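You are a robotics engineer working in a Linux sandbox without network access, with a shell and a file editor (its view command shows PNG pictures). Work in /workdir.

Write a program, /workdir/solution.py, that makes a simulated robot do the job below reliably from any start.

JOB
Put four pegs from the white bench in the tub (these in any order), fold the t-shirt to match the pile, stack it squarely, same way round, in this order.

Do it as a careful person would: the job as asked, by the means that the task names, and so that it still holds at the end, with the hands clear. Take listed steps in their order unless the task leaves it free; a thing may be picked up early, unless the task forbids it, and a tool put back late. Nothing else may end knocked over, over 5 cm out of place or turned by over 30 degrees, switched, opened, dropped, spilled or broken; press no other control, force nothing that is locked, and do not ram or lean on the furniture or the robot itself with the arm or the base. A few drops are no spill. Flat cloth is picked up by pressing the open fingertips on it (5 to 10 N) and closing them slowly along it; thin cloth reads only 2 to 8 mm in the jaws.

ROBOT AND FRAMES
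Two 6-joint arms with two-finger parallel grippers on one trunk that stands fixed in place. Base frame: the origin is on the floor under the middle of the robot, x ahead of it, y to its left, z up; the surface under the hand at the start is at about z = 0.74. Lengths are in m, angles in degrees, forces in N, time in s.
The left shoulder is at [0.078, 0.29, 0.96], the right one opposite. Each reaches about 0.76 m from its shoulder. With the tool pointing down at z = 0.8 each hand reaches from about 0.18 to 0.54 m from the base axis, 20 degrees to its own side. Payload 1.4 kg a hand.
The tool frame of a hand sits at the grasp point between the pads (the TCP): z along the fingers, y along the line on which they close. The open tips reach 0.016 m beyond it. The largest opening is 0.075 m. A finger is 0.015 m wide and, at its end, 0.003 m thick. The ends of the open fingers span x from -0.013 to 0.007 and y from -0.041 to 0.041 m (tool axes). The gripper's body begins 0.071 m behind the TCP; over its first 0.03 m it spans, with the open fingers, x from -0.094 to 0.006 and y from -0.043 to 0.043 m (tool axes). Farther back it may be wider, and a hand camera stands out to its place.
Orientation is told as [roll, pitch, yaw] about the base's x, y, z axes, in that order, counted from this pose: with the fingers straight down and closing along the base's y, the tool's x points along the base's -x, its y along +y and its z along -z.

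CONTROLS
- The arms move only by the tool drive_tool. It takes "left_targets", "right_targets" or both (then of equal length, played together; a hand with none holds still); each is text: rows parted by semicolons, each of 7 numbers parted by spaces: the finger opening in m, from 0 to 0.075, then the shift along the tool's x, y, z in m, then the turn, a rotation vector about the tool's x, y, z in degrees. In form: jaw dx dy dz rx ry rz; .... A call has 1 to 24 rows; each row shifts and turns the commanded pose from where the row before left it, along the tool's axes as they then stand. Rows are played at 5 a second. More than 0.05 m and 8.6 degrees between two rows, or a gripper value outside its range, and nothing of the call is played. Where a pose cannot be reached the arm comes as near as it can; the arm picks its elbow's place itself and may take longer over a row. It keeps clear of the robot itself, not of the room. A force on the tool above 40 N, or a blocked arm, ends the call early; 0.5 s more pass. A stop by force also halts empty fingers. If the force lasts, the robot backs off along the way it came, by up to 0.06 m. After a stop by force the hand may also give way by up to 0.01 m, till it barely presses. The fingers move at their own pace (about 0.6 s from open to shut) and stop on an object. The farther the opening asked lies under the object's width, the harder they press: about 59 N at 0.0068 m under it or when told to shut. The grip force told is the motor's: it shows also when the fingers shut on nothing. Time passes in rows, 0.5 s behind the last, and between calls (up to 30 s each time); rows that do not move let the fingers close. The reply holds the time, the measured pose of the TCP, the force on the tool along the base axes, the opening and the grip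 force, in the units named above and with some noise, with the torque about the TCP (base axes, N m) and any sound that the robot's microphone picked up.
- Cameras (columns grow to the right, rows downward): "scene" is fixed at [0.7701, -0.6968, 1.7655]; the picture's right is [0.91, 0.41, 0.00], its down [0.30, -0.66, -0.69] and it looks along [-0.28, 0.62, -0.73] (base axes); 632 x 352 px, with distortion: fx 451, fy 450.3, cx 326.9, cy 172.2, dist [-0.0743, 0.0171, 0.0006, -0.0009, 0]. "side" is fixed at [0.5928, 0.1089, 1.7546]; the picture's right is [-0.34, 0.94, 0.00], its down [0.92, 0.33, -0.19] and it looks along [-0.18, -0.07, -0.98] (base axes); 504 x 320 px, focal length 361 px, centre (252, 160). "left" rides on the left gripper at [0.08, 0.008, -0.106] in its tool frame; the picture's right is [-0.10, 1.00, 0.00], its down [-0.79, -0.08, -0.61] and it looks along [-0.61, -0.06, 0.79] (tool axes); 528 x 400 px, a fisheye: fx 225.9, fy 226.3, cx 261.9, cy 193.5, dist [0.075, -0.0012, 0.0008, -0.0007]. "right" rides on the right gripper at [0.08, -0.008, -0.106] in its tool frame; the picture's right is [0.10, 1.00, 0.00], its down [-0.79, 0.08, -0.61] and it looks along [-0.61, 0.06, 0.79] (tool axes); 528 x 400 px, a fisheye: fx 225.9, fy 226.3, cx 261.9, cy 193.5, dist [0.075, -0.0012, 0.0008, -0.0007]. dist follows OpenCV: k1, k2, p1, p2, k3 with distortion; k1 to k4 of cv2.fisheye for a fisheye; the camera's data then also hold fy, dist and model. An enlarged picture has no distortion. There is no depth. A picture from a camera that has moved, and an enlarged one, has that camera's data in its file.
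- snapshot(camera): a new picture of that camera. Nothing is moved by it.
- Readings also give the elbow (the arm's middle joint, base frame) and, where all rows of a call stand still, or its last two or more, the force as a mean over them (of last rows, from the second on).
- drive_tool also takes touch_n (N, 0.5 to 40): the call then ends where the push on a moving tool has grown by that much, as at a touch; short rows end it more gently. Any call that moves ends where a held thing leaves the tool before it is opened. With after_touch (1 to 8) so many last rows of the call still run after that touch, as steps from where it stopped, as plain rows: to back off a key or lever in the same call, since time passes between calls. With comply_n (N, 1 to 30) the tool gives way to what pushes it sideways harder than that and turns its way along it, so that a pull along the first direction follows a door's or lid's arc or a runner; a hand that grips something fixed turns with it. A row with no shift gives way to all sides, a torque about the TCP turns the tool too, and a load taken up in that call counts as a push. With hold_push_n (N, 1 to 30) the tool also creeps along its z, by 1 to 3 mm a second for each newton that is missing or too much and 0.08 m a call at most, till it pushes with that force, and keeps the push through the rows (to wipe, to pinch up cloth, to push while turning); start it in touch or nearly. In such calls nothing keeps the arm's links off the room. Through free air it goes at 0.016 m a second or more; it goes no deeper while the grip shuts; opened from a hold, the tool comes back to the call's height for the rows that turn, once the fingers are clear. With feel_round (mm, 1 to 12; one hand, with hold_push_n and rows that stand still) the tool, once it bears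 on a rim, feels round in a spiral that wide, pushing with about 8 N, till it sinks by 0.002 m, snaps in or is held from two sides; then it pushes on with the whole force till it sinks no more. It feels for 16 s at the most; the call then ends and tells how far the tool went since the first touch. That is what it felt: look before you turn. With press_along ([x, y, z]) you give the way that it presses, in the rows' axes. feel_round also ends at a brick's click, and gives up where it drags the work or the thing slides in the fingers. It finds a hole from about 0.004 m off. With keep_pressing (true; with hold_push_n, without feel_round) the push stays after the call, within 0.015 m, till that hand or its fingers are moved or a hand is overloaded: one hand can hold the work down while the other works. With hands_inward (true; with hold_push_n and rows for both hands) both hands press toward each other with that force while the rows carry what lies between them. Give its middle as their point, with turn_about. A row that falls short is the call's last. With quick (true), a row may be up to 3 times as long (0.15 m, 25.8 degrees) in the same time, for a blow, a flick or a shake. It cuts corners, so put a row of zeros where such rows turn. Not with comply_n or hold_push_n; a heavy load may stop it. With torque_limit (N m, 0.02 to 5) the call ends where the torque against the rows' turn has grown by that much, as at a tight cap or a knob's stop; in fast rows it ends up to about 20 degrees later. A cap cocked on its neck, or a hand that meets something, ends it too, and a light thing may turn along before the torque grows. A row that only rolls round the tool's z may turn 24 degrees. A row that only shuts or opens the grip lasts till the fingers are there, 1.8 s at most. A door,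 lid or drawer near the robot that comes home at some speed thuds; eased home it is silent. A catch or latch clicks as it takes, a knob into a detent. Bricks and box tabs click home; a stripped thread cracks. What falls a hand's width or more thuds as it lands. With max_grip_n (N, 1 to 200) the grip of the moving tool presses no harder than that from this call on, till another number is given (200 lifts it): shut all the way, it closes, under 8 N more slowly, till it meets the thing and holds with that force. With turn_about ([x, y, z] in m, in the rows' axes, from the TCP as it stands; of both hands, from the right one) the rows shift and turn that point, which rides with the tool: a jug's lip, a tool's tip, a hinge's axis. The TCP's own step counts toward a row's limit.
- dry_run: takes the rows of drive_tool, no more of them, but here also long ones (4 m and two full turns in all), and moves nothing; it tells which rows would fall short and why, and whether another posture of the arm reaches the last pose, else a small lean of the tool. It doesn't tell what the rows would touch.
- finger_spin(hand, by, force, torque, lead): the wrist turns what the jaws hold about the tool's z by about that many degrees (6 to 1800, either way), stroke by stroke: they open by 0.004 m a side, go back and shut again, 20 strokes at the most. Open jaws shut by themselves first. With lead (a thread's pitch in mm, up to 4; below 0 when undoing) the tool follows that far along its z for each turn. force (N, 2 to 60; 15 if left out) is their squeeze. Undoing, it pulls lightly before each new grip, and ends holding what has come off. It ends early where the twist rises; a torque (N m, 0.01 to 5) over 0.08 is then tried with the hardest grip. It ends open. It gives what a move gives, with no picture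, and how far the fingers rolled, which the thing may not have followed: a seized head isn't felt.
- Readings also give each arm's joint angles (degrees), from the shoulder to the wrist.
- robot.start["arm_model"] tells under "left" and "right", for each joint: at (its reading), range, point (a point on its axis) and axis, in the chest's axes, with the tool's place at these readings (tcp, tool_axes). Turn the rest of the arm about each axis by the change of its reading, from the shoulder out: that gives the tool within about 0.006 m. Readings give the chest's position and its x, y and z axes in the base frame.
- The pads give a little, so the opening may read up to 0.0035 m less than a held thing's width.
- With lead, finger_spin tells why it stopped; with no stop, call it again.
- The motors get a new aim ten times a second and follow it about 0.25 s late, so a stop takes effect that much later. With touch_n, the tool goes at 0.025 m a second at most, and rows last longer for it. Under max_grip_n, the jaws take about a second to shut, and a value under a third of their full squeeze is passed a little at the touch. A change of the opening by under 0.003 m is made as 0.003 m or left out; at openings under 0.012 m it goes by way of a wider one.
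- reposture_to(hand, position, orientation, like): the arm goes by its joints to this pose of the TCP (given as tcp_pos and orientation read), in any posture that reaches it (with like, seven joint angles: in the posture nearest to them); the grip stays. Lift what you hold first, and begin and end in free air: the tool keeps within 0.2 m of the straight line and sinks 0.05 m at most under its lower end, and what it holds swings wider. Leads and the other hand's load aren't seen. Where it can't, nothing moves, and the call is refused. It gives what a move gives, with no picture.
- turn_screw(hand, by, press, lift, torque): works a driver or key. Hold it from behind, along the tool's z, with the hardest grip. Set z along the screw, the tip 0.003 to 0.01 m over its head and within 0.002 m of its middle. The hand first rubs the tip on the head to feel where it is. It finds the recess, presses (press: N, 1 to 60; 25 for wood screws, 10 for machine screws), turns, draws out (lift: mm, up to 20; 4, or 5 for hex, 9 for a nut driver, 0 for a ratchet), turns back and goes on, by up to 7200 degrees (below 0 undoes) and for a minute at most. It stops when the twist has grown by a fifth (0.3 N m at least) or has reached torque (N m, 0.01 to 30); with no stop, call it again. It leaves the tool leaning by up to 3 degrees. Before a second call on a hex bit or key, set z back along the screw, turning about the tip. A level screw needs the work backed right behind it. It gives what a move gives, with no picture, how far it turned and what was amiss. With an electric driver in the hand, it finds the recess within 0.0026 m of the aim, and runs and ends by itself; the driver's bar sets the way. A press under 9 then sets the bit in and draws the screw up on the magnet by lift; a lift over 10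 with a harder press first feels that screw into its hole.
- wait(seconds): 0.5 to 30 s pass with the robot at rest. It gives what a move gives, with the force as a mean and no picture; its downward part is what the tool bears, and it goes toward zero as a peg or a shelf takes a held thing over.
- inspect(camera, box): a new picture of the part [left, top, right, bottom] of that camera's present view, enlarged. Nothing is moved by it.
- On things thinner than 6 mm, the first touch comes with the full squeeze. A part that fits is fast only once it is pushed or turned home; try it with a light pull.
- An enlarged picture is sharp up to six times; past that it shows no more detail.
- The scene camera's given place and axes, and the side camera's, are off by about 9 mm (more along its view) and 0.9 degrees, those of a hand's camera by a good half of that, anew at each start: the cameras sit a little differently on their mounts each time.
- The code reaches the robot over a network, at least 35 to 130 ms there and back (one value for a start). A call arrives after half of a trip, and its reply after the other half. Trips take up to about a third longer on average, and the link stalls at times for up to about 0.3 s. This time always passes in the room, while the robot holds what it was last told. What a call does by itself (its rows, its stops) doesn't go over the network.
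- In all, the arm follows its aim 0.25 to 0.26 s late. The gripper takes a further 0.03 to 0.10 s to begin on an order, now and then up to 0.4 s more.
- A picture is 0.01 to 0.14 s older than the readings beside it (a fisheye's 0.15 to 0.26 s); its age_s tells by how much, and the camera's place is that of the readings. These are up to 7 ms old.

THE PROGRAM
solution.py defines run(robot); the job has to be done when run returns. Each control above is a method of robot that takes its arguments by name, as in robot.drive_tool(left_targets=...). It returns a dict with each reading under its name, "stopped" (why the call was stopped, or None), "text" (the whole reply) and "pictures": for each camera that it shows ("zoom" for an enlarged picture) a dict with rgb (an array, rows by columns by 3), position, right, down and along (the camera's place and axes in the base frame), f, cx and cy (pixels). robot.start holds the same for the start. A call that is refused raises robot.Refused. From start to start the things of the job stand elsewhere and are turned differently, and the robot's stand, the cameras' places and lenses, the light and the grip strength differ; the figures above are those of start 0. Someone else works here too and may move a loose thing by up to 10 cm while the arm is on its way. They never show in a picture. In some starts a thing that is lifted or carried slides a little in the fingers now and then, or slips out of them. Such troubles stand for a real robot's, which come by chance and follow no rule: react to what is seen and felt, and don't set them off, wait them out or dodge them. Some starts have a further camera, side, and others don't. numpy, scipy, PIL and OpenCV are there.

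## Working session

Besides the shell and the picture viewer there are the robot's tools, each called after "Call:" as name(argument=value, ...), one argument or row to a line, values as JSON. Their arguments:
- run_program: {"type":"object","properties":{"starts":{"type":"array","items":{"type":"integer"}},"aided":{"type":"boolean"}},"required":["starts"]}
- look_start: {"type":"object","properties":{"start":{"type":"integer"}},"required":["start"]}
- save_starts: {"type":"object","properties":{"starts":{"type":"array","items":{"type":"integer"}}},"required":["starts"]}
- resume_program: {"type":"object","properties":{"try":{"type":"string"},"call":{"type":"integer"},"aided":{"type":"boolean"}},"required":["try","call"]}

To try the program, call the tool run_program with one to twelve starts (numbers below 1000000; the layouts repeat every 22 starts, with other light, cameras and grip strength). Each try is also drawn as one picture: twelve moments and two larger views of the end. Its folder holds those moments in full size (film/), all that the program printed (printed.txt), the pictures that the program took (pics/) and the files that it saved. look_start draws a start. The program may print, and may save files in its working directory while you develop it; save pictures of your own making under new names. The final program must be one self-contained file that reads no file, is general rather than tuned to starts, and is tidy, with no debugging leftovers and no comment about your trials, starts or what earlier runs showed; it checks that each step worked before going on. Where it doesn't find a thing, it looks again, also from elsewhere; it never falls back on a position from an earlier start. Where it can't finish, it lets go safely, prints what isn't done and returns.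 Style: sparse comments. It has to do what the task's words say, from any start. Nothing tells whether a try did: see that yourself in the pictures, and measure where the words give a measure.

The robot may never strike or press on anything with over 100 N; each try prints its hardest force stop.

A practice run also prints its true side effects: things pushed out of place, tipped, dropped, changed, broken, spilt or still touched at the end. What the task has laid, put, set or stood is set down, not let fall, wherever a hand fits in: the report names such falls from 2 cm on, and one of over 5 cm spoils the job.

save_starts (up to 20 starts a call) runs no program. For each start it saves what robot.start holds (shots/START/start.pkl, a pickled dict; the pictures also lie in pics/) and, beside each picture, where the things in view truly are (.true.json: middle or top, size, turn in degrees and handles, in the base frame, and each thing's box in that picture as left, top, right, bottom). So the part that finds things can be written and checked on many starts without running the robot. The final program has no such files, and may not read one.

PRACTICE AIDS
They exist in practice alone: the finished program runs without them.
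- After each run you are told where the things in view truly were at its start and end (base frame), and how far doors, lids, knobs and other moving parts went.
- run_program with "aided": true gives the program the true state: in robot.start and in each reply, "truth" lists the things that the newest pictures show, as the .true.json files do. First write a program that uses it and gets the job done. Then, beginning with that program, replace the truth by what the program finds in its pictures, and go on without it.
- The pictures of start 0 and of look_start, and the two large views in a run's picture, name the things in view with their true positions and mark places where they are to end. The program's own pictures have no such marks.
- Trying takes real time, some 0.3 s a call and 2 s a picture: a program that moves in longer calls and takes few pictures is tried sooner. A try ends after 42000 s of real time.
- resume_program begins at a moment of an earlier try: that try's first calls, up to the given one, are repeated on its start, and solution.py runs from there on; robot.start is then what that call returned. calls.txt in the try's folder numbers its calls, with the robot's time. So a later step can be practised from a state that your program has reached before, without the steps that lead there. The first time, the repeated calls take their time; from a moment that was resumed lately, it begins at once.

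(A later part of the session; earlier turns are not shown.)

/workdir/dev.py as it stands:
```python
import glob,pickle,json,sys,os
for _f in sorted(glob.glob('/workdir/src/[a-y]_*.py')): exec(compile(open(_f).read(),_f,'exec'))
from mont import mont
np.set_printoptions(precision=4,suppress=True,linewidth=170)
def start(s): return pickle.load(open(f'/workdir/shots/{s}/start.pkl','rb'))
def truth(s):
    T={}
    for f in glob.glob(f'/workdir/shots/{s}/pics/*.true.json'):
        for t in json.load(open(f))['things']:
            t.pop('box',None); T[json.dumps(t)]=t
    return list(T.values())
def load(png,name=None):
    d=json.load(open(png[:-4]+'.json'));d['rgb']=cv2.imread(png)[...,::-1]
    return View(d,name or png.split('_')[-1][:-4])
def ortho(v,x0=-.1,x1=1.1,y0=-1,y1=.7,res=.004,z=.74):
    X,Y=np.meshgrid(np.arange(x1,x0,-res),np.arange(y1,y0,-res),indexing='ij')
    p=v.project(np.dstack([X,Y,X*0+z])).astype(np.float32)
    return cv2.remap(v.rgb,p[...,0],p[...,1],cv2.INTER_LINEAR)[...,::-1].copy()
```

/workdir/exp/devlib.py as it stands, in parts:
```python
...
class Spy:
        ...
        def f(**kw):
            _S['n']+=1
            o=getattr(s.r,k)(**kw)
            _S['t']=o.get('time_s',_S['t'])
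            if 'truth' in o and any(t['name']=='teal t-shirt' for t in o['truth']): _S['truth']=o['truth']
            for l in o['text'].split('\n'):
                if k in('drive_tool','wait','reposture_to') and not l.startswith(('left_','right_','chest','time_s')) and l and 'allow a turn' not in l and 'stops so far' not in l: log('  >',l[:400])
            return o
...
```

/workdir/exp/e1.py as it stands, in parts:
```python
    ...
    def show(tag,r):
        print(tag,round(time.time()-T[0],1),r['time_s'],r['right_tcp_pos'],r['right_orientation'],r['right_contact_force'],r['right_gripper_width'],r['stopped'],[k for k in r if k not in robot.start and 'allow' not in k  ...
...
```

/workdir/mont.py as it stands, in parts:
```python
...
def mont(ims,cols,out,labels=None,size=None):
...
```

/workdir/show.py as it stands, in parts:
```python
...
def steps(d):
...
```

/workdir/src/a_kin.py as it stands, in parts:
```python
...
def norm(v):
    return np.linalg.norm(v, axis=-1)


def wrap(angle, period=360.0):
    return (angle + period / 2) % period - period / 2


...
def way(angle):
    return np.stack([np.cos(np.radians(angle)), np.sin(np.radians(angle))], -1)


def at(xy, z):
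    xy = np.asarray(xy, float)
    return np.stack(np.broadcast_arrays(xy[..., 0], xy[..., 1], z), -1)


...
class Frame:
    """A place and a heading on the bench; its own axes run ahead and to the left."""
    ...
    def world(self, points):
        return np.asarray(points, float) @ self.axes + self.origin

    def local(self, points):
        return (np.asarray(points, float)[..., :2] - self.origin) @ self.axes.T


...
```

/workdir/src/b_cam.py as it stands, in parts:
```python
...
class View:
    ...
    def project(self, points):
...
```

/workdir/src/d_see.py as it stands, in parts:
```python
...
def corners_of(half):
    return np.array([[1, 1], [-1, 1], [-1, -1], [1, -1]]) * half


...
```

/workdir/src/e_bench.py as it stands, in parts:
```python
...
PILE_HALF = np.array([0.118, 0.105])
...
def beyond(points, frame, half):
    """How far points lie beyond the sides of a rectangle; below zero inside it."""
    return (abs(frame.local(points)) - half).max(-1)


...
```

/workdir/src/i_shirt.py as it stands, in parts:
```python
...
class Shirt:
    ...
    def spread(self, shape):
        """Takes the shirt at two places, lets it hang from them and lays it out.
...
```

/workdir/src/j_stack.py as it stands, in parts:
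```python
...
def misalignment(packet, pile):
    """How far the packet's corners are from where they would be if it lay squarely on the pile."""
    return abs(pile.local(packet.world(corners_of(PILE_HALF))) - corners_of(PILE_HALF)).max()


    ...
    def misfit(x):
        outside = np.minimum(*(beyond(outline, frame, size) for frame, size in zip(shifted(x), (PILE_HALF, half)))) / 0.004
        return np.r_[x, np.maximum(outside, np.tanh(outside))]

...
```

View /workdir/v/a.png

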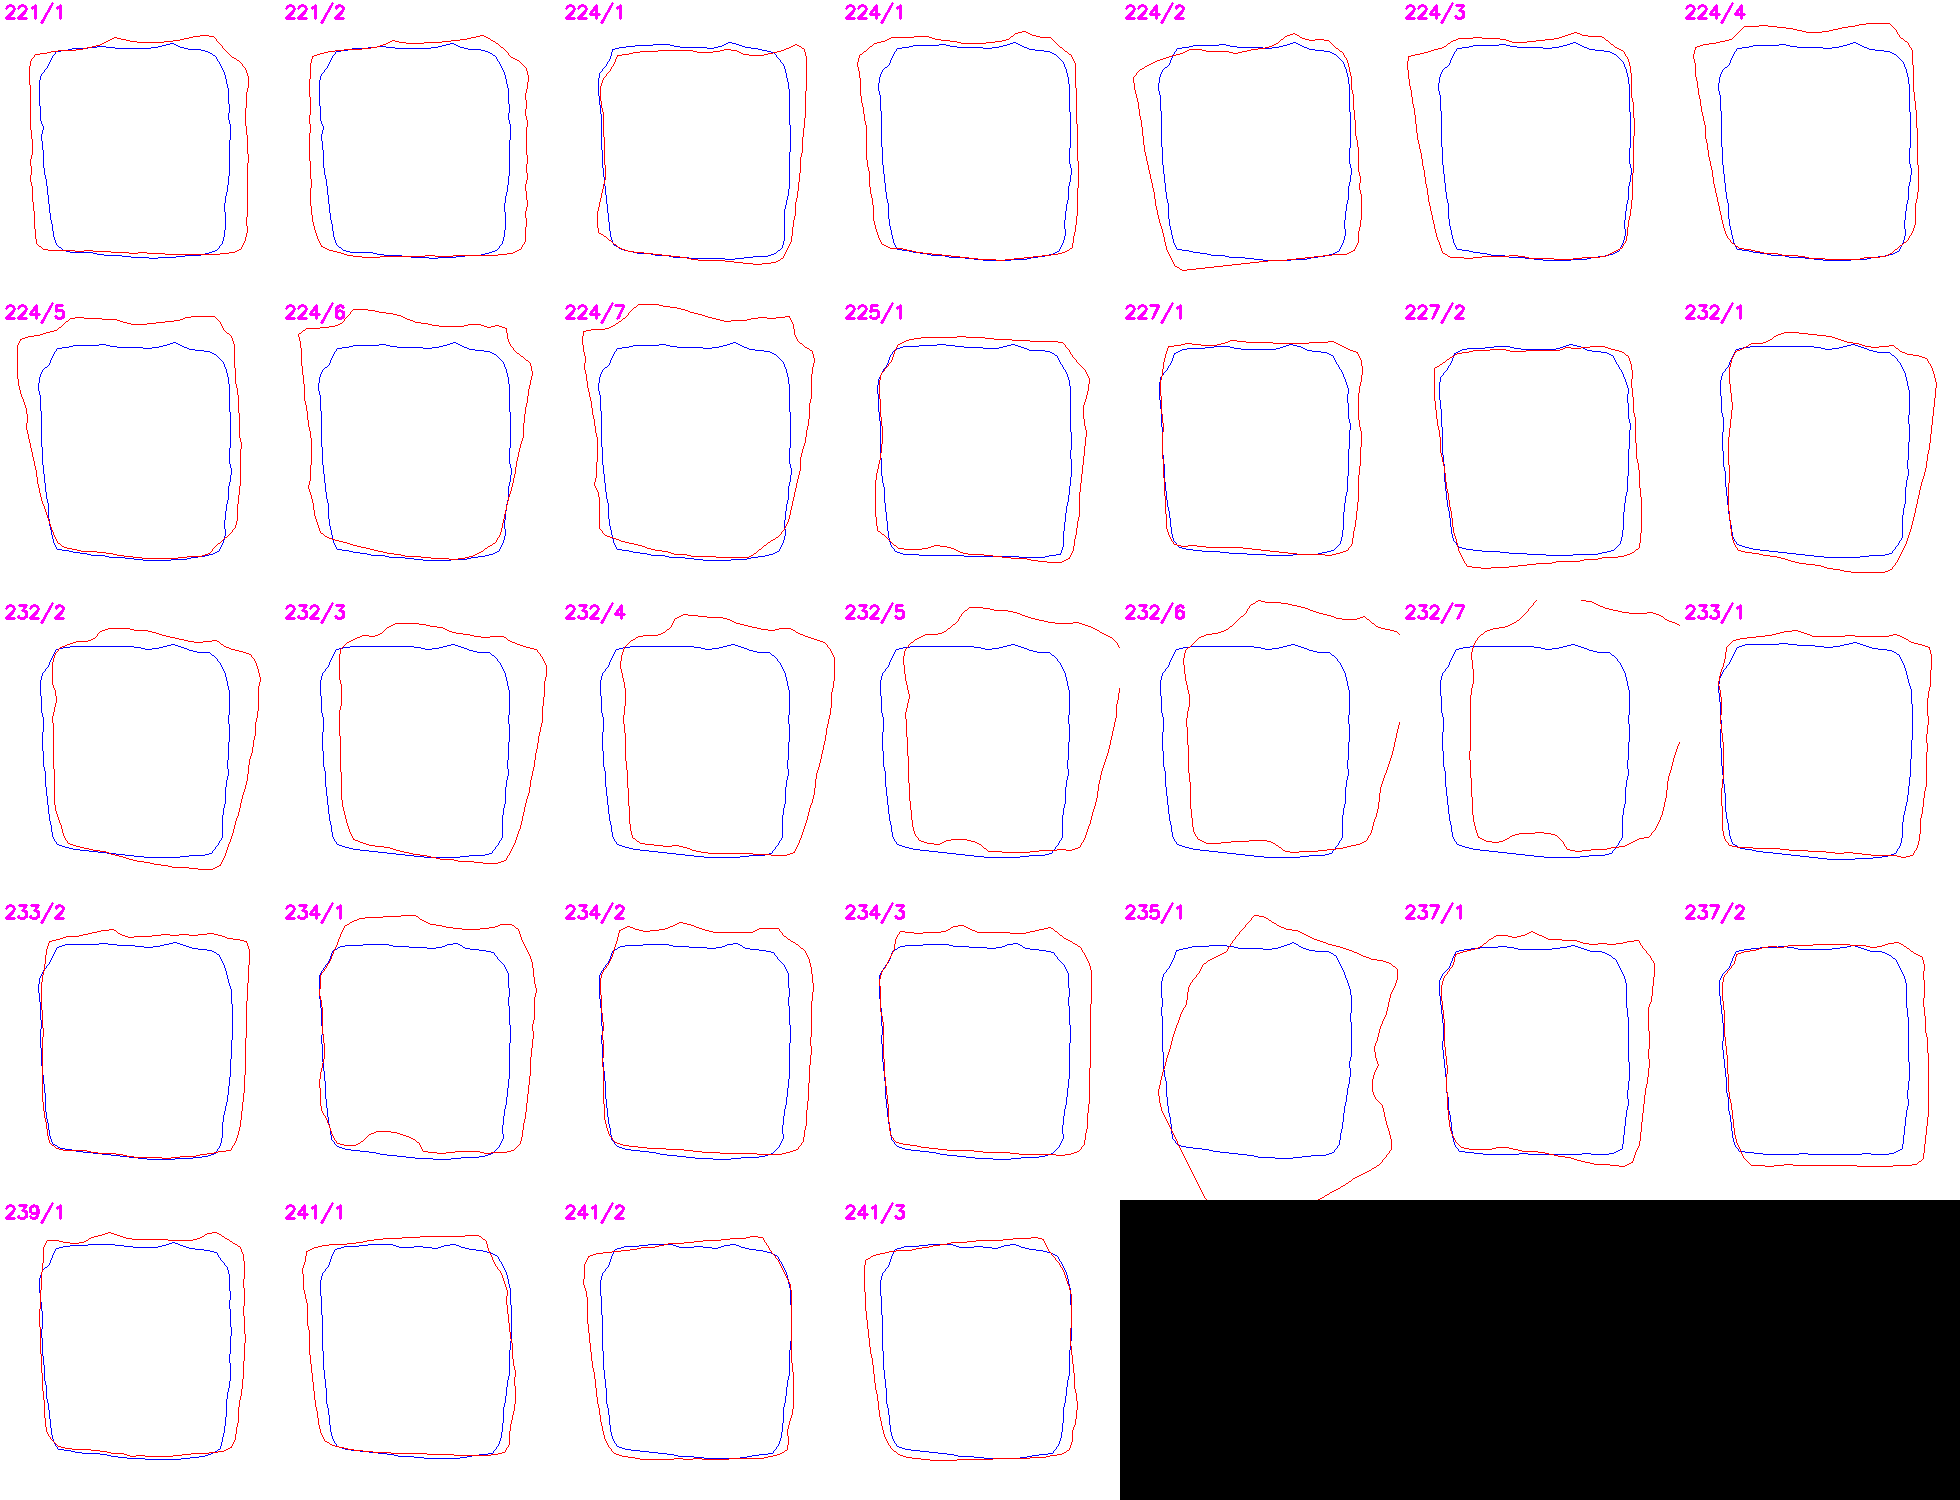

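```bash
cd /workdir; export OPENBLAS_NUM_THREADS=1; cat > tmp/un3.py <<'E'
exec(open('/workdir/show.py').read().split("if __name__")[0])
np.set_printoptions(precision=3,suppress=True,linewidth=200)
AROUND = way(np.arange(0, 360, 10))
def extents(points): return (points @ AROUND.T).max(0)
def nudged(frame, spread, misfit):
    def moved(x):
        return Frame(frame.world(x[:2] * spread[0]), frame.yaw + x[2] * spread[1])
    return moved(optimize.least_squares(lambda x: np.r_[x, misfit(moved(x))], np.zeros(3)).x)
OUT=pickle.load(open('tmp/lies.pkl','rb'));ims=[];L=[]
S={}
for d in sorted(glob.glob('runs/027_*')):
    S[d[-3:]]=[s['sights'][-1] for s in steps(d) if s['label']=='lies']
for o in OUT:
    v=S[o['name'][:3]].pop(0)
    if o['name'] in('232/3','232/4','232/5','232/6','224/5','224/6','234/3','241/3','233/2','225/1'): continue
    P=Frame(*o['pile']);T=P.local(o['po']);U=extents(o['o2']);em=Frame(*o['emblem'])
    pile=nudged(P,(.005,1.5),lambda f:np.maximum(extents(f.world(T))-U-.002,0)/.002)
    m=min((Frame(*m) for m in o['prints']),key=lambda m:norm(P.local(m.origin)-em.origin));m=Frame(m.origin,P.yaw+wrap(m.yaw-em.yaw-P.yaw,180));K0=Frame(m.world(-em.origin),m.yaw)
    under=extents(pile.world(T));r=.02
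    K=nudged(K0,(.003,2),lambda f:(np.maximum(under,extents(f.world(corners_of(o['half']-r)))+r)-U)/.012)
    over=beyond(o['o2'],pile,PILE_HALF).max()
    print(o['name'],'pile',P.local(pile.origin),'%.1f'%wrap(pile.yaw-P.yaw),'print',pile.local(K0.origin),'%.1f'%wrap(K0.yaw-pile.yaw),'fit',pile.local(K.origin),'%.1f'%wrap(K.yaw-pile.yaw),'off %.3f over %.3f'%(misalignment(K,pile),over))
    R=.0013;X,Y=np.meshgrid(np.arange(.165,-.165,-R),np.arange(.16,-.16,-R),indexing='ij');p=v.project(at(P.world(np.dstack([X,Y])),.781)).astype(np.float32)
    im=cv2.remap(v.rgb,p,None,cv2.INTER_CUBIC).astype(np.float32);im=cv2.GaussianBlur(im,(0,0),.8);im=im+1.3*(im-cv2.GaussianBlur(im,(0,0),5));g=np.median(im[(abs(X)<.1)&(abs(Y)<.1)][:,1])
    im=np.clip(im*165/g,0,255).astype(np.uint8)[...,::-1].copy();px=lambda p:np.int32(([.165,.16]-P.local(p))[:,::-1]/R)
    cv2.polylines(im,[px(pile.world(T))],True,(255,0,0));cv2.polylines(im,[px(K.world(corners_of(o['half'])))],True,(0,0,255));ims.append(im);L.append(o['name'])
mont(ims,6,'v/a.png',L)
E
python3 - < tmp/un3.py
```

```text
221/1 pile [0. 0.] 0.0 print [ 0.004 -0.015] -2.6 fit [ 0.002 -0.009] -1.0 off 0.011 over 0.019
221/2 pile [0. 0.] 0.0 print [-0.001 -0.008] 2.2 fit [-0.    -0.006] 2.4 off 0.011 over 0.018
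224/1 pile [-0.003 -0.005] 0.3 print [ 0.01  -0.009] -7.1 fit [ 0.006 -0.007] -6.0 off 0.020 over 0.011
224/1 pile [0. 0.] 0.0 print [ 0.004 -0.008] -2.6 fit [ 0.005 -0.001] 0.1 off 0.005 over 0.025
224/2 pile [-0.002 -0.001] 0.2 print [-0.005 -0.003] 6.3 fit [-0.003  0.001] 6.8 off 0.016 over 0.030
224/3 pile [0. 0.] 0.0 print [-0.003 -0.005] 1.0 fit [0.002 0.004] 2.7 off 0.010 over 0.037
224/4 pile [0.001 0.001] 0.0 print [-0.003 -0.006] 6.7 fit [ 0.006 -0.   ] 5.8 off 0.017 over 0.029
224/7 pile [0.009 0.005] -0.1 print [-0.013 -0.027] 2.0 fit [ 0.003 -0.017] 0.1 off 0.018 over 0.034
227/1 pile [ 0.001 -0.   ] -0.0 print [ 0.004 -0.018] -6.5 fit [ 0.003 -0.014] -5.2 off 0.025 over 0.012
227/2 pile [-0.001 -0.   ] 0.1 print [-0.008 -0.011] 3.1 fit [-0.007 -0.009] 3.3 off 0.016 over 0.011
232/1 pile [-0.    -0.005] -0.5 print [-0.011 -0.008] -5.1 fit [-0.005 -0.008] -6.0 off 0.021 over 0.021
232/2 pile [ 0.002 -0.009] -0.1 print [-0.011 -0.008] -3.7 fit [-0.004 -0.009] -4.2 off 0.018 over 0.022
232/7 pile [ 0.008 -0.025] -1.5 print [ 0.002 -0.007] 6.0 fit [ 0.011 -0.013] 1.8 off 0.017 over 0.043
233/1 pile [0. 0.] 0.0 print [ 0.008 -0.011] -2.7 fit [ 0.007 -0.011] -2.7 off 0.017 over 0.022
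234/1 pile [ 0.004 -0.001] 0.0 print [ 0.009 -0.02 ] -9.1 fit [ 0.011 -0.017] -7.4 off 0.033 over 0.026
234/2 pile [ 0.004 -0.001] 0.0 print [-0.004 -0.011] -0.4 fit [ 0.001 -0.011] -0.8 off 0.013 over 0.022
235/1 pile [-0.017 -0.022] -1.4 print [-0.053 -0.014] -58.1 fit [-0.05 -0.01] -58.3 off 0.195 over 0.068
237/1 pile [ 0.001 -0.003] -0.2 print [ 0.005 -0.024] -9.2 fit [ 0.002 -0.022] -7.4 off 0.038 over 0.022
237/2 pile [-0.    -0.002] 0.0 print [-0.007 -0.018] 2.2 fit [-0.007 -0.017] 1.7 off 0.021 over 0.017
239/1 pile [ 0.001 -0.   ] -0.0 print [ 0.006 -0.013] -3.4 fit [ 0.007 -0.01 ] -2.3 off 0.015 over 0.015
241/1 pile [-0.     0.003] 0.3 print [-0.006 -0.011] -4.0 fit [-0.003 -0.007] -2.5 off 0.012 over 0.017
241/2 pile [-0.  0.] 0.0 print [-0.013 -0.004] 1.3 fit [-0.007  0.   ] 3.2 off 0.013 over 0.019
```

View /workdir/v/a.png

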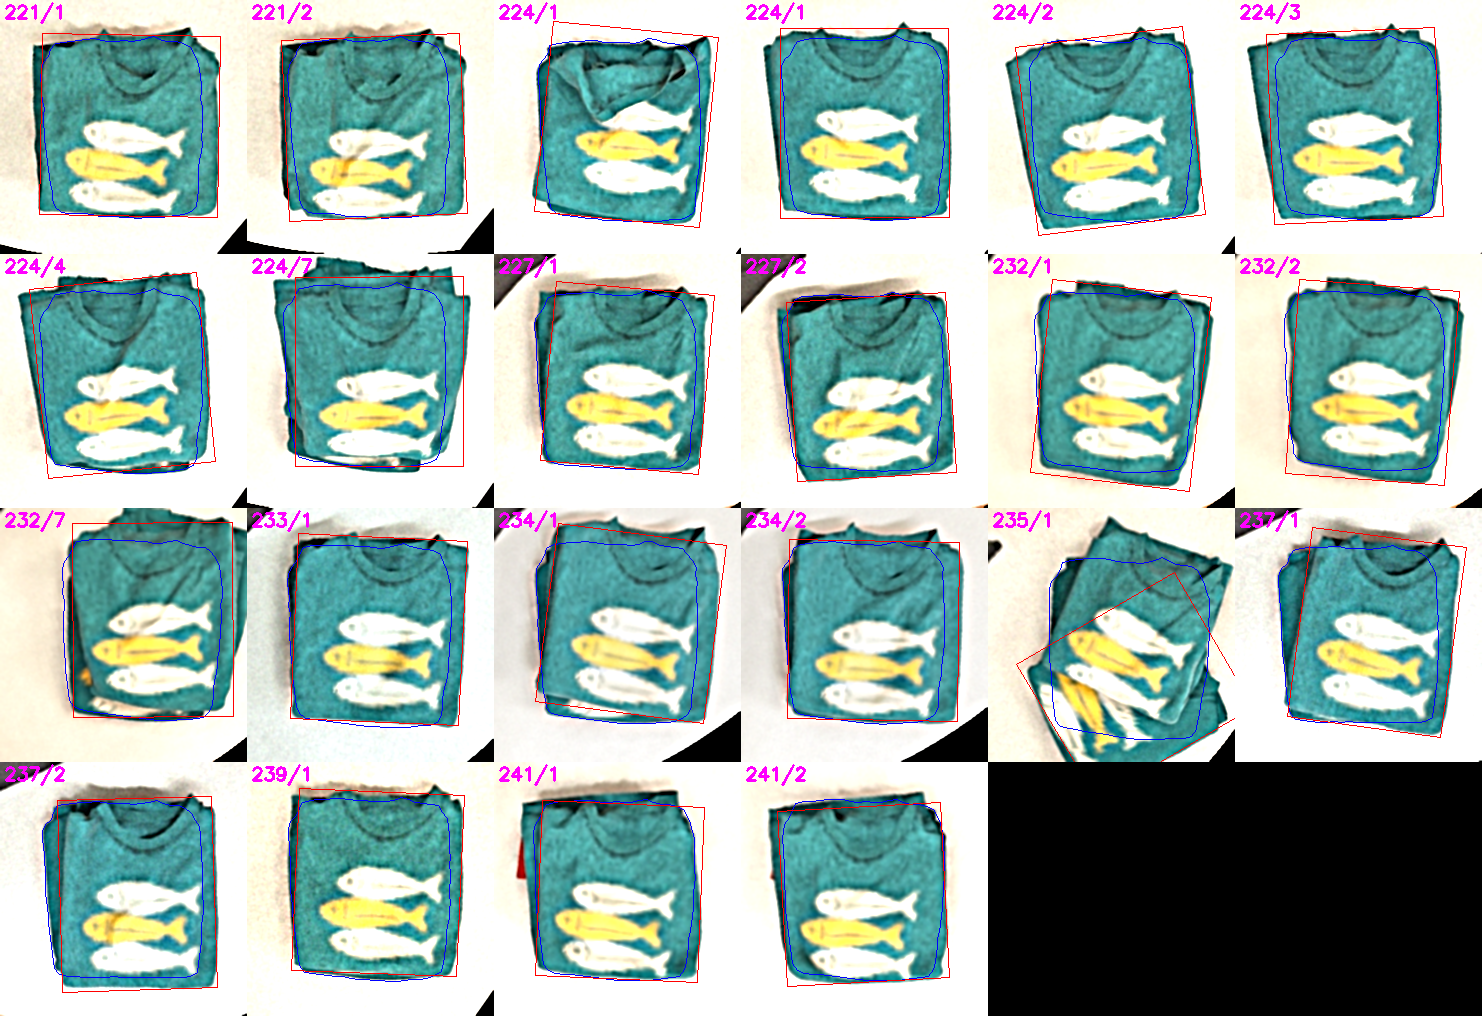

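```bash
cd /workdir; ls; wc -l src/*.py; cat build.sh; cat exp/v.py; cat src/j_stack.py
```

```text
__pycache__
build.sh
dev.py
exp
fake.py
faketest.py
mkres.py
mkwhich.py
mont.py
old
pc.py
pics
pv.py
runs
rv.py
shots
show.py
sim
solution.py
sq.py
src
start0
sv.py
tmp
v
   183 src/a_kin.py
    58 src/b_cam.py
   373 src/c_body.py
   326 src/d_see.py
   198 src/e_bench.py
   193 src/f_pegs.py
   117 src/g_shape.py
   107 src/h_hold.py
   212 src/i_shirt.py
   209 src/j_stack.py
    79 src/k_job.py
  2055 total
#!/bin/bash
# usage: build.sh main.py
cd /workdir; : > solution.py
for f in src/[a-y]_*.py "$@"; do cat $f >> solution.py; printf '\n\n' >> solution.py; done
python3 -m py_compile solution.py; date
V=dict(limit=7800,lax=1.5)
# ---------------------------------------------------------------- stacking

TOWING = (0.1, 0.008, 0.008)
TOW_INSET = 0.035
# How far the cloth yields before the packet follows: in a long tow, and in a short tug.
TOW_SLACK = 0.014
TUG_SLACK = 0.005
# How far behind the gripped spot the point lies about which a dragged packet turns.
DRAWBAR = 0.16
# A tow turns the packet a little too far, since only that way round can a tug put it right.
OVERTURN = -4.0
PACKET_HEIGHT = 0.015
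REFOLD_UNTIL = 620


def trailed(packet, grip, pull):
    """Where a packet gets to when the gripped spot is drawn straight on by so much."""
    askew = np.tan(np.radians(packet.yaw + heading(grip) - heading(pull)) / 2) * np.exp(-norm(pull) / DRAWBAR)
    yaw = heading(pull) + 2 * np.degrees(np.arctan(askew)) - heading(grip)
    return Frame(Frame(packet.world(grip) + pull, yaw).world(-grip), yaw)


def towpath(packet, pile, grip, handles):
    """Places for the gripped spot, and how far the packet has turned at each; it follows like a trailer."""
    headings = way(np.array([packet.yaw, pile.yaw + V.get("over", OVERTURN)]) + heading(grip))
    first, last = np.array([packet.world(grip), pile.world(grip + TOW_SLACK * unit(grip))]) - DRAWBAR * headings
    lead, trail = norm(last - first) * np.array(handles)[:, None] * headings
    knots, share = [first, first + lead, last - trail, last], np.linspace(0, 1, 200)[:, None]
    axle = sum(weight * share ** k * (1 - share) ** (3 - k) * knots[k] for k, weight in enumerate((1, 3, 3, 1)))
    ahead = unit(np.gradient(axle, axis=0, edge_order=2))
    track = axle + DRAWBAR * ahead
    done = np.r_[0, np.cumsum(norm(np.diff(track, axis=0)))]
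    marks = np.searchsorted(done, np.linspace(0, done[-1] - 1e-6, 15))
    return track[marks], wrap(heading(ahead[marks]) - heading(ahead[0]))


def misalignment(packet, pile):
    """How far the packet's corners are from where they would be if it lay squarely on the pile."""
    return abs(pile.local(packet.world(corners_of(PILE_HALF))) - corners_of(PILE_HALF)).max()


def overlaid(outline, pile, packet, half):
    """Shifts the pile and the packet a little, so that the two together make up the outline."""
    spread = np.array([[0.003, 0.003, 1.5], [0.0015, 0.0015, 2.0]])

    def shifted(x):
        return [Frame(frame.world(step[:2]), frame.yaw + step[2]) for frame, step in zip((pile, packet), x.reshape(2, 3) * spread)]

    def misfit(x):
        outside = np.minimum(*(beyond(outline, frame, size) for frame, size in zip(shifted(x), (PILE_HALF, half)))) / 0.004
        return np.r_[x, np.maximum(outside, np.tanh(outside))]

    return shifted(optimize.least_squares(misfit, np.zeros(6), loss="soft_l1").x)


def roughness(sight, frame, z):
    """How sharply creased the cloth looks between the print, at this frame, and the collar."""
    pixels = sight.project(at(frame.world(Grid((0.06, -0.07), (0.116, 0.06), 0.002).xy), z)).astype(np.float32)
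    shade = cv2.GaussianBlur(cv2.remap(sight.colour[1].copy(), pixels, None, cv2.INTER_LINEAR), (0, 0), 1.2)
    return np.percentile(np.hypot(*np.gradient(np.log(shade + 0.01)))[3:-3, 3:-3], 90)


class Stack:
    """Tows the packet by a corner of its fold up onto the pile; it never hangs, so it stays folded."""

    def __init__(self, shirt):
        self.shirt, self.bench, self.body = shirt, shirt.bench, shirt.body
        self.packet = self.half = self.emblem = self.corners = self.pile_before = None
        self.misses = self.pulls = self.lifts = self.refolds = 0
        self.neat = self.square = self.done = False

    def work(self):
        """Looks at the packet and draws it on, until it lies squarely on the pile."""
        may_refold = self.body.now["time_s"] < V.get("refold", REFOLD_UNTIL)
        if not self.pulls:
            self.size_up()
            if self.emblem and (self.neat and self.misses < 4 or not may_refold):
                return self.pull(self.tows())
            return self.start_over()
        overhang, smooth = self.locate()
        off = misalignment(self.packet, self.bench.pile)
        self.square = smooth and overhang < 0.024 and off < 0.025
        if smooth and self.pulls + self.misses < 7 and max(off, overhang - 0.006) > 0.01 + 0.002 * (self.pulls + self.misses):
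            if ways := [*self.tows(), *self.tugs()]:
                return self.pull(ways)
        self.done = self.square or not may_refold or self.lifts > 4
        return None if self.done else self.take_off()

    def start_over(self):
        log("start over")  #DEV
        self.shirt.stage, self.bench.pile_covered, self.neat = "loose", False, False
        self.misses, self.pulls, self.refolds = 0, 0, self.refolds + 1

    def from_above(self, xy, z):
        """The right hand's view from straight above a place, the cloth there, and the prints on it."""
        sight, grid = self.bench.look_down("right", at(xy, z)), Grid(xy - 0.3, xy + 0.3, 0.002)
        self.bench.sights.append(sight)  #DEV
        blobs = grid.blobs(morph(footprint([sight], "garment", grid, [z - 0.007]) > 0.5, cv2.MORPH_OPEN, 2), 0.015)
        if not blobs:
            raise Failure("there is no cloth where it was seen before")
        cloth = min(blobs, key=lambda blob: norm(grid.xy[blob].mean(0) - xy))
        prints = [Frame(sight.ground(sight.project(at(mark.frame.origin, MARK_HEIGHT["print"])), z), mark.frame.yaw - 90)
                  for mark in sight.marks(["print"])]
        hull = filled(cloth, convex=True)
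        for mark in prints:
            cloth |= hull & grid.within(mark, (0.07, 0.11))
        return sight, Shape(grid, hull), grid.outline(filled(morph(cloth, cv2.MORPH_CLOSE, 10))).points, prints

    def size_up(self):
        """Measures the pile and the packet, and whether the packet is neat, face up and of the pile's size."""
        bench = self.bench
        box = squared(self.from_above(bench.pile.origin, PILE_TOP - 0.004)[1], bench.pile.yaw)
        log("pile", bench.pile.origin, bench.pile.yaw, box.frame.origin, box.frame.yaw, box.half)  #DEV
        bench.pile = self.pile_before = box.frame if abs(box.half - PILE_HALF).max() < 0.015 else bench.pile
        guess = squared(Shape(bench.grid, bench.shirt), 90).frame
        sight, shape, _, prints = self.from_above(guess.origin, BENCH + PACKET_HEIGHT)
        box = squared(shape, guess.yaw)
        mark = next((mark for mark in prints if beyond(mark.origin - PRINT_PLACE * box.frame.axes[0], box.frame, 0.06) < 0), None)
        log("packet", box.frame.origin, box.frame.yaw, box.half, box.excess, box.fill, [(box.frame.local(m.origin), wrap(m.yaw - box.frame.yaw, 180)) for m in prints])  #DEV
        draw(box.frame.world(corners_of(box.half)), "packet", self.bench)  #DEV
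        self.emblem, self.neat = None, False
        if mark:
            # A collar that lies turned back opens out on the way, and the packet is then longer by this much.
            extra = max(box.frame.local(mark.origin)[0] - PRINT_PLACE + PILE_HALF[0] - box.half[0], 0)
            self.packet, self.half = Frame(box.frame.world([extra / 2, 0]), box.frame.yaw), box.half + [extra / 2, 0]
            self.emblem = Frame(self.packet.local(mark.origin), np.clip(wrap(mark.yaw - box.frame.yaw, 180), -5, 2))
            self.corners = self.packet.local([shape.corner_near(corner) for corner in box.frame.world(corners_of(box.half)[[2, 1]])])
            flaws = [*abs(self.half - PILE_HALF) / 0.0125, box.excess / 0.018, (1 - box.fill) / 0.08, abs(self.emblem.origin[1]) / 0.03]
            self.neat = max(flaws) < V.get("lax", 1) + 0.1 * self.refolds
            log("flaws", self.half, np.array(flaws), roughness(sight, Frame(mark.origin, box.frame.yaw), BENCH + PACKET_HEIGHT))  #DEV

    def locate(self):
        """Finds the packet by its print; tells how far any cloth overhangs the pile, and whether the top lies smooth."""
        bench = self.bench
        floor = np.interp(norm(self.packet.origin - bench.pile.origin), [0.1, 0.22], [PILE_TOP, BENCH])
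        sight, _, outline, prints = self.from_above((bench.pile if floor == PILE_TOP else self.packet).origin, floor + PACKET_HEIGHT)
        if not prints:
            draw(self.packet.world(corners_of(PILE_HALF)), "lies", self.bench)  #DEV
            return np.inf, False
        mark = min(prints, key=lambda mark: norm(self.packet.local(mark.origin) - self.emblem.origin))
        mark = Frame(mark.origin, self.packet.yaw + wrap(mark.yaw - self.emblem.yaw - self.packet.yaw, 180))
        self.packet = Frame(mark.world(-self.emblem.origin), mark.yaw)
        if floor == PILE_TOP:
            bench.pile, self.packet = overlaid(outline, self.pile_before, self.packet, self.half)
        log("lies", len(prints), bench.pile.local(self.packet.origin), wrap(self.packet.yaw - bench.pile.yaw), wrap(mark.yaw - bench.pile.yaw), "off", misalignment(self.packet, bench.pile), bench.pile.local(outline).min(0), bench.pile.local(outline).max(0), "pile moved", self.pile_before.local(bench.pile.origin), wrap(bench.pile.yaw - self.pile_before.yaw), "rough", roughness(sight, mark, floor + PACKET_HEIGHT))  #DEV
        draw(self.packet.world(corners_of(self.half)), "lies", self.bench)  #DEV
        return beyond(outline, bench.pile, PILE_HALF).max(), roughness(sight, mark, floor + PACKET_HEIGHT) < 0.072

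    def grip(self, corner):
        return corner - (TOW_INSET + 0.006 * min(self.misses, 2)) * unit(np.sign(corner))

    def floor(self, place):
        return BENCH if distance_to(place, self.bench.pile, PILE_HALF) > 0.005 else PILE_TOP + 0.003

    def tows(self):
        """Ways to bring the packet onto the pile from afar, the most gently curved first."""
        grip = self.grip(self.corners[0])
        if norm(self.packet.origin - self.bench.pile.origin) > 0.11:
            for handles in ((0.25, 0.2), (0.15, 0.15), (0.1, 0.1), (0.05, 0.06)):
                yield grip, *towpath(self.packet, self.bench.pile, grip, handles)

    def tugs(self):
        """Straight pulls outward at either corner of the fold that square the packet up, the better one first."""
        pile, packet, options = self.bench.pile, self.packet, []
        for grip in map(self.grip, self.corners):
            pulls = way(packet.yaw + heading(grip) + np.arange(-60, 61, 15)) * np.geomspace(0.004, 0.12, 24)[:, None, None]
            pull = min(pulls.reshape(-1, 2), key=lambda pull: misalignment(trailed(packet, grip, pull), pile))
            end, start = trailed(packet, grip, pull), packet.world(grip)
            if misalignment(end, pile) < misalignment(packet, pile) - 0.004:
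                options.append((misalignment(end, pile), grip, np.linspace(start, start + pull + TUG_SLACK * unit(pull), 3),
                                np.linspace(0, wrap(end.yaw - packet.yaw), 3)))
        log("tugs", [(o[0], o[1], self.packet.local(o[2][-1]) - o[1]) for o in options])  #DEV
        return [option[1:] for option in sorted(options, key=lambda option: option[0])]

    def pull(self, ways):
        """Draws the packet along the first of these ways that the right hand can follow."""
        pile = self.bench.pile
        self.misses += 1
        for grip, track, turns in ways:
            pinch = Pinch(track[0], self.packet.yaw + heading(np.sign(grip)))
            heights = np.interp(distance_to(track[:-1], pile, PILE_HALF), [0.05, 0.12], [PILE_TOP + 0.028, BENCH + 0.018])
            course = leaving(at(track, np.r_[heights, PILE_TOP + 0.015])[:, None], 0.015 * way(pinch.outward + turns[-1]))
            hold = Hold(self.body, [pinch], course, ["right"], np.r_[turns, turns[-1], turns[-1]], LEVEL, TOWING,
                        self.floor(track[0]), TOW_INSET)
            log("tow", hold.plan and hold.plan.cost, grip, pile.local(track[[0, -1]]).tolist(), turns[-1], hold.plan and wrap(yaw_of(hold.plan.poses["right"][-3]) - hold.twist[0]))  #DEV
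            if hold.plan:
                draw(self.packet.world(corners_of(PILE_HALF))); draw(np.array(course)[:, 0], "tow", self.bench)  #DEV
                hold.pinch(TWO_LAYERS)
                self.misses, self.pulls, self.square, self.bench.pile_covered = 0, self.pulls + 1, False, True
                arrived = hold.lift().take(hold.plan, 0, -3, speed=0.18 if len(track) > 3 else 0.06).attempt()
                reached = np.argmin(norm(track - hold.tips()[0, :2]))
                yaw = self.packet.yaw + turns[reached]
                self.packet = Frame(Frame(track[reached], yaw).world(-grip), yaw)
                if not arrived:
                    raise Failure("the pull at the folded shirt was cut short")
                return hold.release(Move(self.body), hold.plan)
        raise Failure("the right hand cannot draw the shirt squarely onto the pile")

    def take_off(self):
        """Lifts a shirt that does not lie right off the pile, to be folded again."""
        grip = self.packet.world(self.grip(self.corners[1]) * (0.8 - 0.3 * (self.lifts % 3)))
        self.lifts += 1
        course = leaving([at([grip], BENCH + 0.3), at([(0.45, -0.05)], BENCH + 0.25), at([(0.42, 0.1)], BENCH + 0.03)])
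        hold = easiest(Hold(self.body, [Pinch(grip, self.body.arm["right"].bearing(grip) + spin)], course, ["right"],
                            floor=self.floor(grip), inset=0.042) for spin in (70, 90, 110))
        draw([grip], "take off", self.bench)  #DEV
        hold.pinch()
        self.start_over()
        hold.release(hold.lift().take(hold.plan, 0, -3, speed=0.25), hold.plan)
```

```bash
cd /workdir; cat src/k_job.py; cat tmp/un3.py; cat tmp/tr.py; cat tmp/ed.py
```

```text
# ---------------------------------------------------------------- the job

PEGS = 4
SPREAD_UNTIL = 820


class Job:
    """Chooses each step by what the last look at the bench shows, so that a step that failed is made up for."""

    def __init__(self, robot):
        self.body = Body(robot)
        self.bench = Bench(self.body)
        self.pegs, self.shirt = Pegs(self.bench), Shirt(self.bench)
        self.stack = Stack(self.shirt)
        self.tries, self.trouble = Counter(), "it did not come out right"

    def work(self):
        """The steps that are due, in their order, each with how often it may be taken."""
        bench, pegs, shirt = self.bench, self.pegs, self.shirt
        if not bench.eyes.errors:
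            yield bench.get_bearings, 2
        if not (bench.tub and bench.pile) or bench.shirt is None and not bench.pile_covered:
            yield bench.search, 4
        if bench.tub and (pegs.stored < PEGS or not self.tries[shirt.work]):
            if bench.find_pegs():
                yield pegs.store_one, 18
            elif pegs.stored < PEGS:
                yield bench.search, 1
        if bench.pile and (bench.shirt is not None or bench.pile_covered) and not self.stack.done:
            if bench.tub and pegs.tub_in_the_way():
                yield pegs.set_tub_aside, 5
            if not in_time(self): return  #DEV
            if shirt.stage == "packet":
                yield self.stack.work, 24
            elif shirt.stage != "loose" or self.body.now["time_s"] < SPREAD_UNTIL:
                yield shirt.work, 48

    def tidying(self):
        if not self.pegs.tub_is_home():
            yield (self.pegs.return_tub, 6) if self.bench.tub else (self.bench.search, 5)

    def attempt(self, step):
        try:
            step()
        except Exception as trouble:
            log("FAIL", trouble if isinstance(trouble, Failure) else traceback.format_exc())  #DEV
            self.trouble = trouble
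            with contextlib.suppress(Failure):
                self.body.let_go()

    def carry_out(self, steps):
        while step := next((step for step, limit in steps() if self.tries[step] < limit), None):
            self.tries[step] += 1
            log("STEP", step.__qualname__, self.shirt.stage); checkpoint(self)  #DEV
            self.attempt(step)
            if step != self.bench.search:
                self.attempt(self.bench.survey)

    def undone(self):
        if self.bench.pegs or self.pegs.stored < PEGS:
            yield "only %d pegs are known to be in the tub" % min(self.pegs.stored, PEGS - len(self.bench.pegs))
        if not self.stack.neat:
            yield "the t-shirt is not neatly folded"
        if not self.stack.square:
            yield "the t-shirt does not lie squarely on the pile"
        if not self.pegs.tub_is_home():
            yield "the tub is not back in its place"


def run(robot):
    robot = Spy(robot)  #DEV
    job = Job(robot)
    prepare(job)  #DEV
    job.carry_out(job.work)
    job.carry_out(job.tidying)
    job.body.park()
    undone = "; ".join(job.undone())
    finish(job, undone)  #DEV
    print("Not done: %s. Last trouble: %s." % (undone, job.trouble) if undone else "The job is done.")
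exec(open('/workdir/show.py').read().split("if __name__")[0])
np.set_printoptions(precision=3,suppress=True,linewidth=200)
AROUND = way(np.arange(0, 360, 10))
def extents(points): return (points @ AROUND.T).max(0)
def nudged(frame, spread, misfit):
    def moved(x):
        return Frame(frame.world(x[:2] * spread[0]), frame.yaw + x[2] * spread[1])
    return moved(optimize.least_squares(lambda x: np.r_[x, misfit(moved(x))], np.zeros(3)).x)
OUT=pickle.load(open('tmp/lies.pkl','rb'));ims=[];L=[]
S={}
for d in sorted(glob.glob('runs/027_*')):
    S[d[-3:]]=[s['sights'][-1] for s in steps(d) if s['label']=='lies']
for o in OUT:
    v=S[o['name'][:3]].pop(0)
    if o['name'] in('232/3','232/4','232/5','232/6','224/5','224/6','234/3','241/3','233/2','225/1'): continue
    P=Frame(*o['pile']);T=P.local(o['po']);U=extents(o['o2']);em=Frame(*o['emblem'])
    pile=nudged(P,(.005,1.5),lambda f:np.maximum(extents(f.world(T))-U-.002,0)/.002)
    m=min((Frame(*m) for m in o['prints']),key=lambda m:norm(P.local(m.origin)-em.origin));m=Frame(m.origin,P.yaw+wrap(m.yaw-em.yaw-P.yaw,180));K0=Frame(m.world(-em.origin),m.yaw)
    under=extents(pile.world(T));r=.02
    K=nudged(K0,(.003,2),lambda f:(np.maximum(under,extents(f.world(corners_of(o['half']-r)))+r)-U)/.012)
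    over=beyond(o['o2'],pile,PILE_HALF).max()
    print(o['name'],'pile',P.local(pile.origin),'%.1f'%wrap(pile.yaw-P.yaw),'print',pile.local(K0.origin),'%.1f'%wrap(K0.yaw-pile.yaw),'fit',pile.local(K.origin),'%.1f'%wrap(K.yaw-pile.yaw),'off %.3f over %.3f'%(misalignment(K,pile),over))
    R=.0013;X,Y=np.meshgrid(np.arange(.165,-.165,-R),np.arange(.16,-.16,-R),indexing='ij');p=v.project(at(P.world(np.dstack([X,Y])),.781)).astype(np.float32)
    im=cv2.remap(v.rgb,p,None,cv2.INTER_CUBIC).astype(np.float32);im=cv2.GaussianBlur(im,(0,0),.8);im=im+1.3*(im-cv2.GaussianBlur(im,(0,0),5));g=np.median(im[(abs(X)<.1)&(abs(Y)<.1)][:,1])
    im=np.clip(im*165/g,0,255).astype(np.uint8)[...,::-1].copy();px=lambda p:np.int32(([.165,.16]-P.local(p))[:,::-1]/R)
    cv2.polylines(im,[px(pile.world(T))],True,(255,0,0));cv2.polylines(im,[px(K.world(corners_of(o['half'])))],True,(0,0,255));ims.append(im);L.append(o['name'])
mont(ims,6,'v/a.png',L)
exec(open('/workdir/dev.py').read())
import re
V={'over':0}
np.set_printoptions(precision=3,suppress=True,linewidth=200)
P={}
for d in sorted(glob.glob('runs/0[12]*_start*/log.txt')):
    s=int(d.split('start')[1].split('/')[0])%22
    L=[l for l in open(d) if 'seen' in l and "'pile'" in l]
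    if len(L)>3:
        n=[float(x) for x in re.findall(r'-?\d+\.?\d*',L[3].split("'pile'")[1])];P[s]=n[:3]
print(sorted(P.items()));pickle.dump(P,open('tmp/piles.pkl','wb'))
grip=np.array([-.093,-.07])
def metrics(packet,pile,h):
    track,turns=towpath(packet,pile,grip,h)
    c=np.array([pile.local(Frame(t,packet.yaw+a).world([-.119,.102]-grip)) for t,a in zip(track,turns)])
    k=np.argmax(c[:,1]<.102);x=np.interp(.102,c[[k,k-1],1],c[[k,k-1],0])
    steer=wrap(heading(np.diff(track,axis=0))-(packet.yaw+heading(grip)+(turns[1:]+turns[:-1])/2))
    return x,norm(track-[.078,-.29]).max(),steer.min(),steer.max()
for k in (12,15,13,14,4,1):
    pile=Frame(P[k][:2],P[k][2]);packet=Frame((.42,.08),93);print(k,P[k])
    for a in (.25,.35,.45,.55,.65,.75):
        print('  ',a,[('%.3f %.2f %d %d'%metrics(packet,pile,(a,b))) for b in (.1,.15,.2,.25,.3)])
def sub(f,a,b,n=1):
    p='/workdir/'+(f if '/' in f else 'src/'+f+'.py');s=open(p).read();assert s.count(a)>=1,(f,a[:70]);assert n!=1 or s.count(a)==1,('many',f,a[:70]);open(p,'w').write(s.replace(a,b))
def cut(f,a,b,new):
    p='/workdir/'+(f if '/' in f else 'src/'+f+'.py');s=open(p).read();i=s.index(a);j=s.index(b,i) if b else len(s);open(p,'w').write(s[:i]+new+s[j:])
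```

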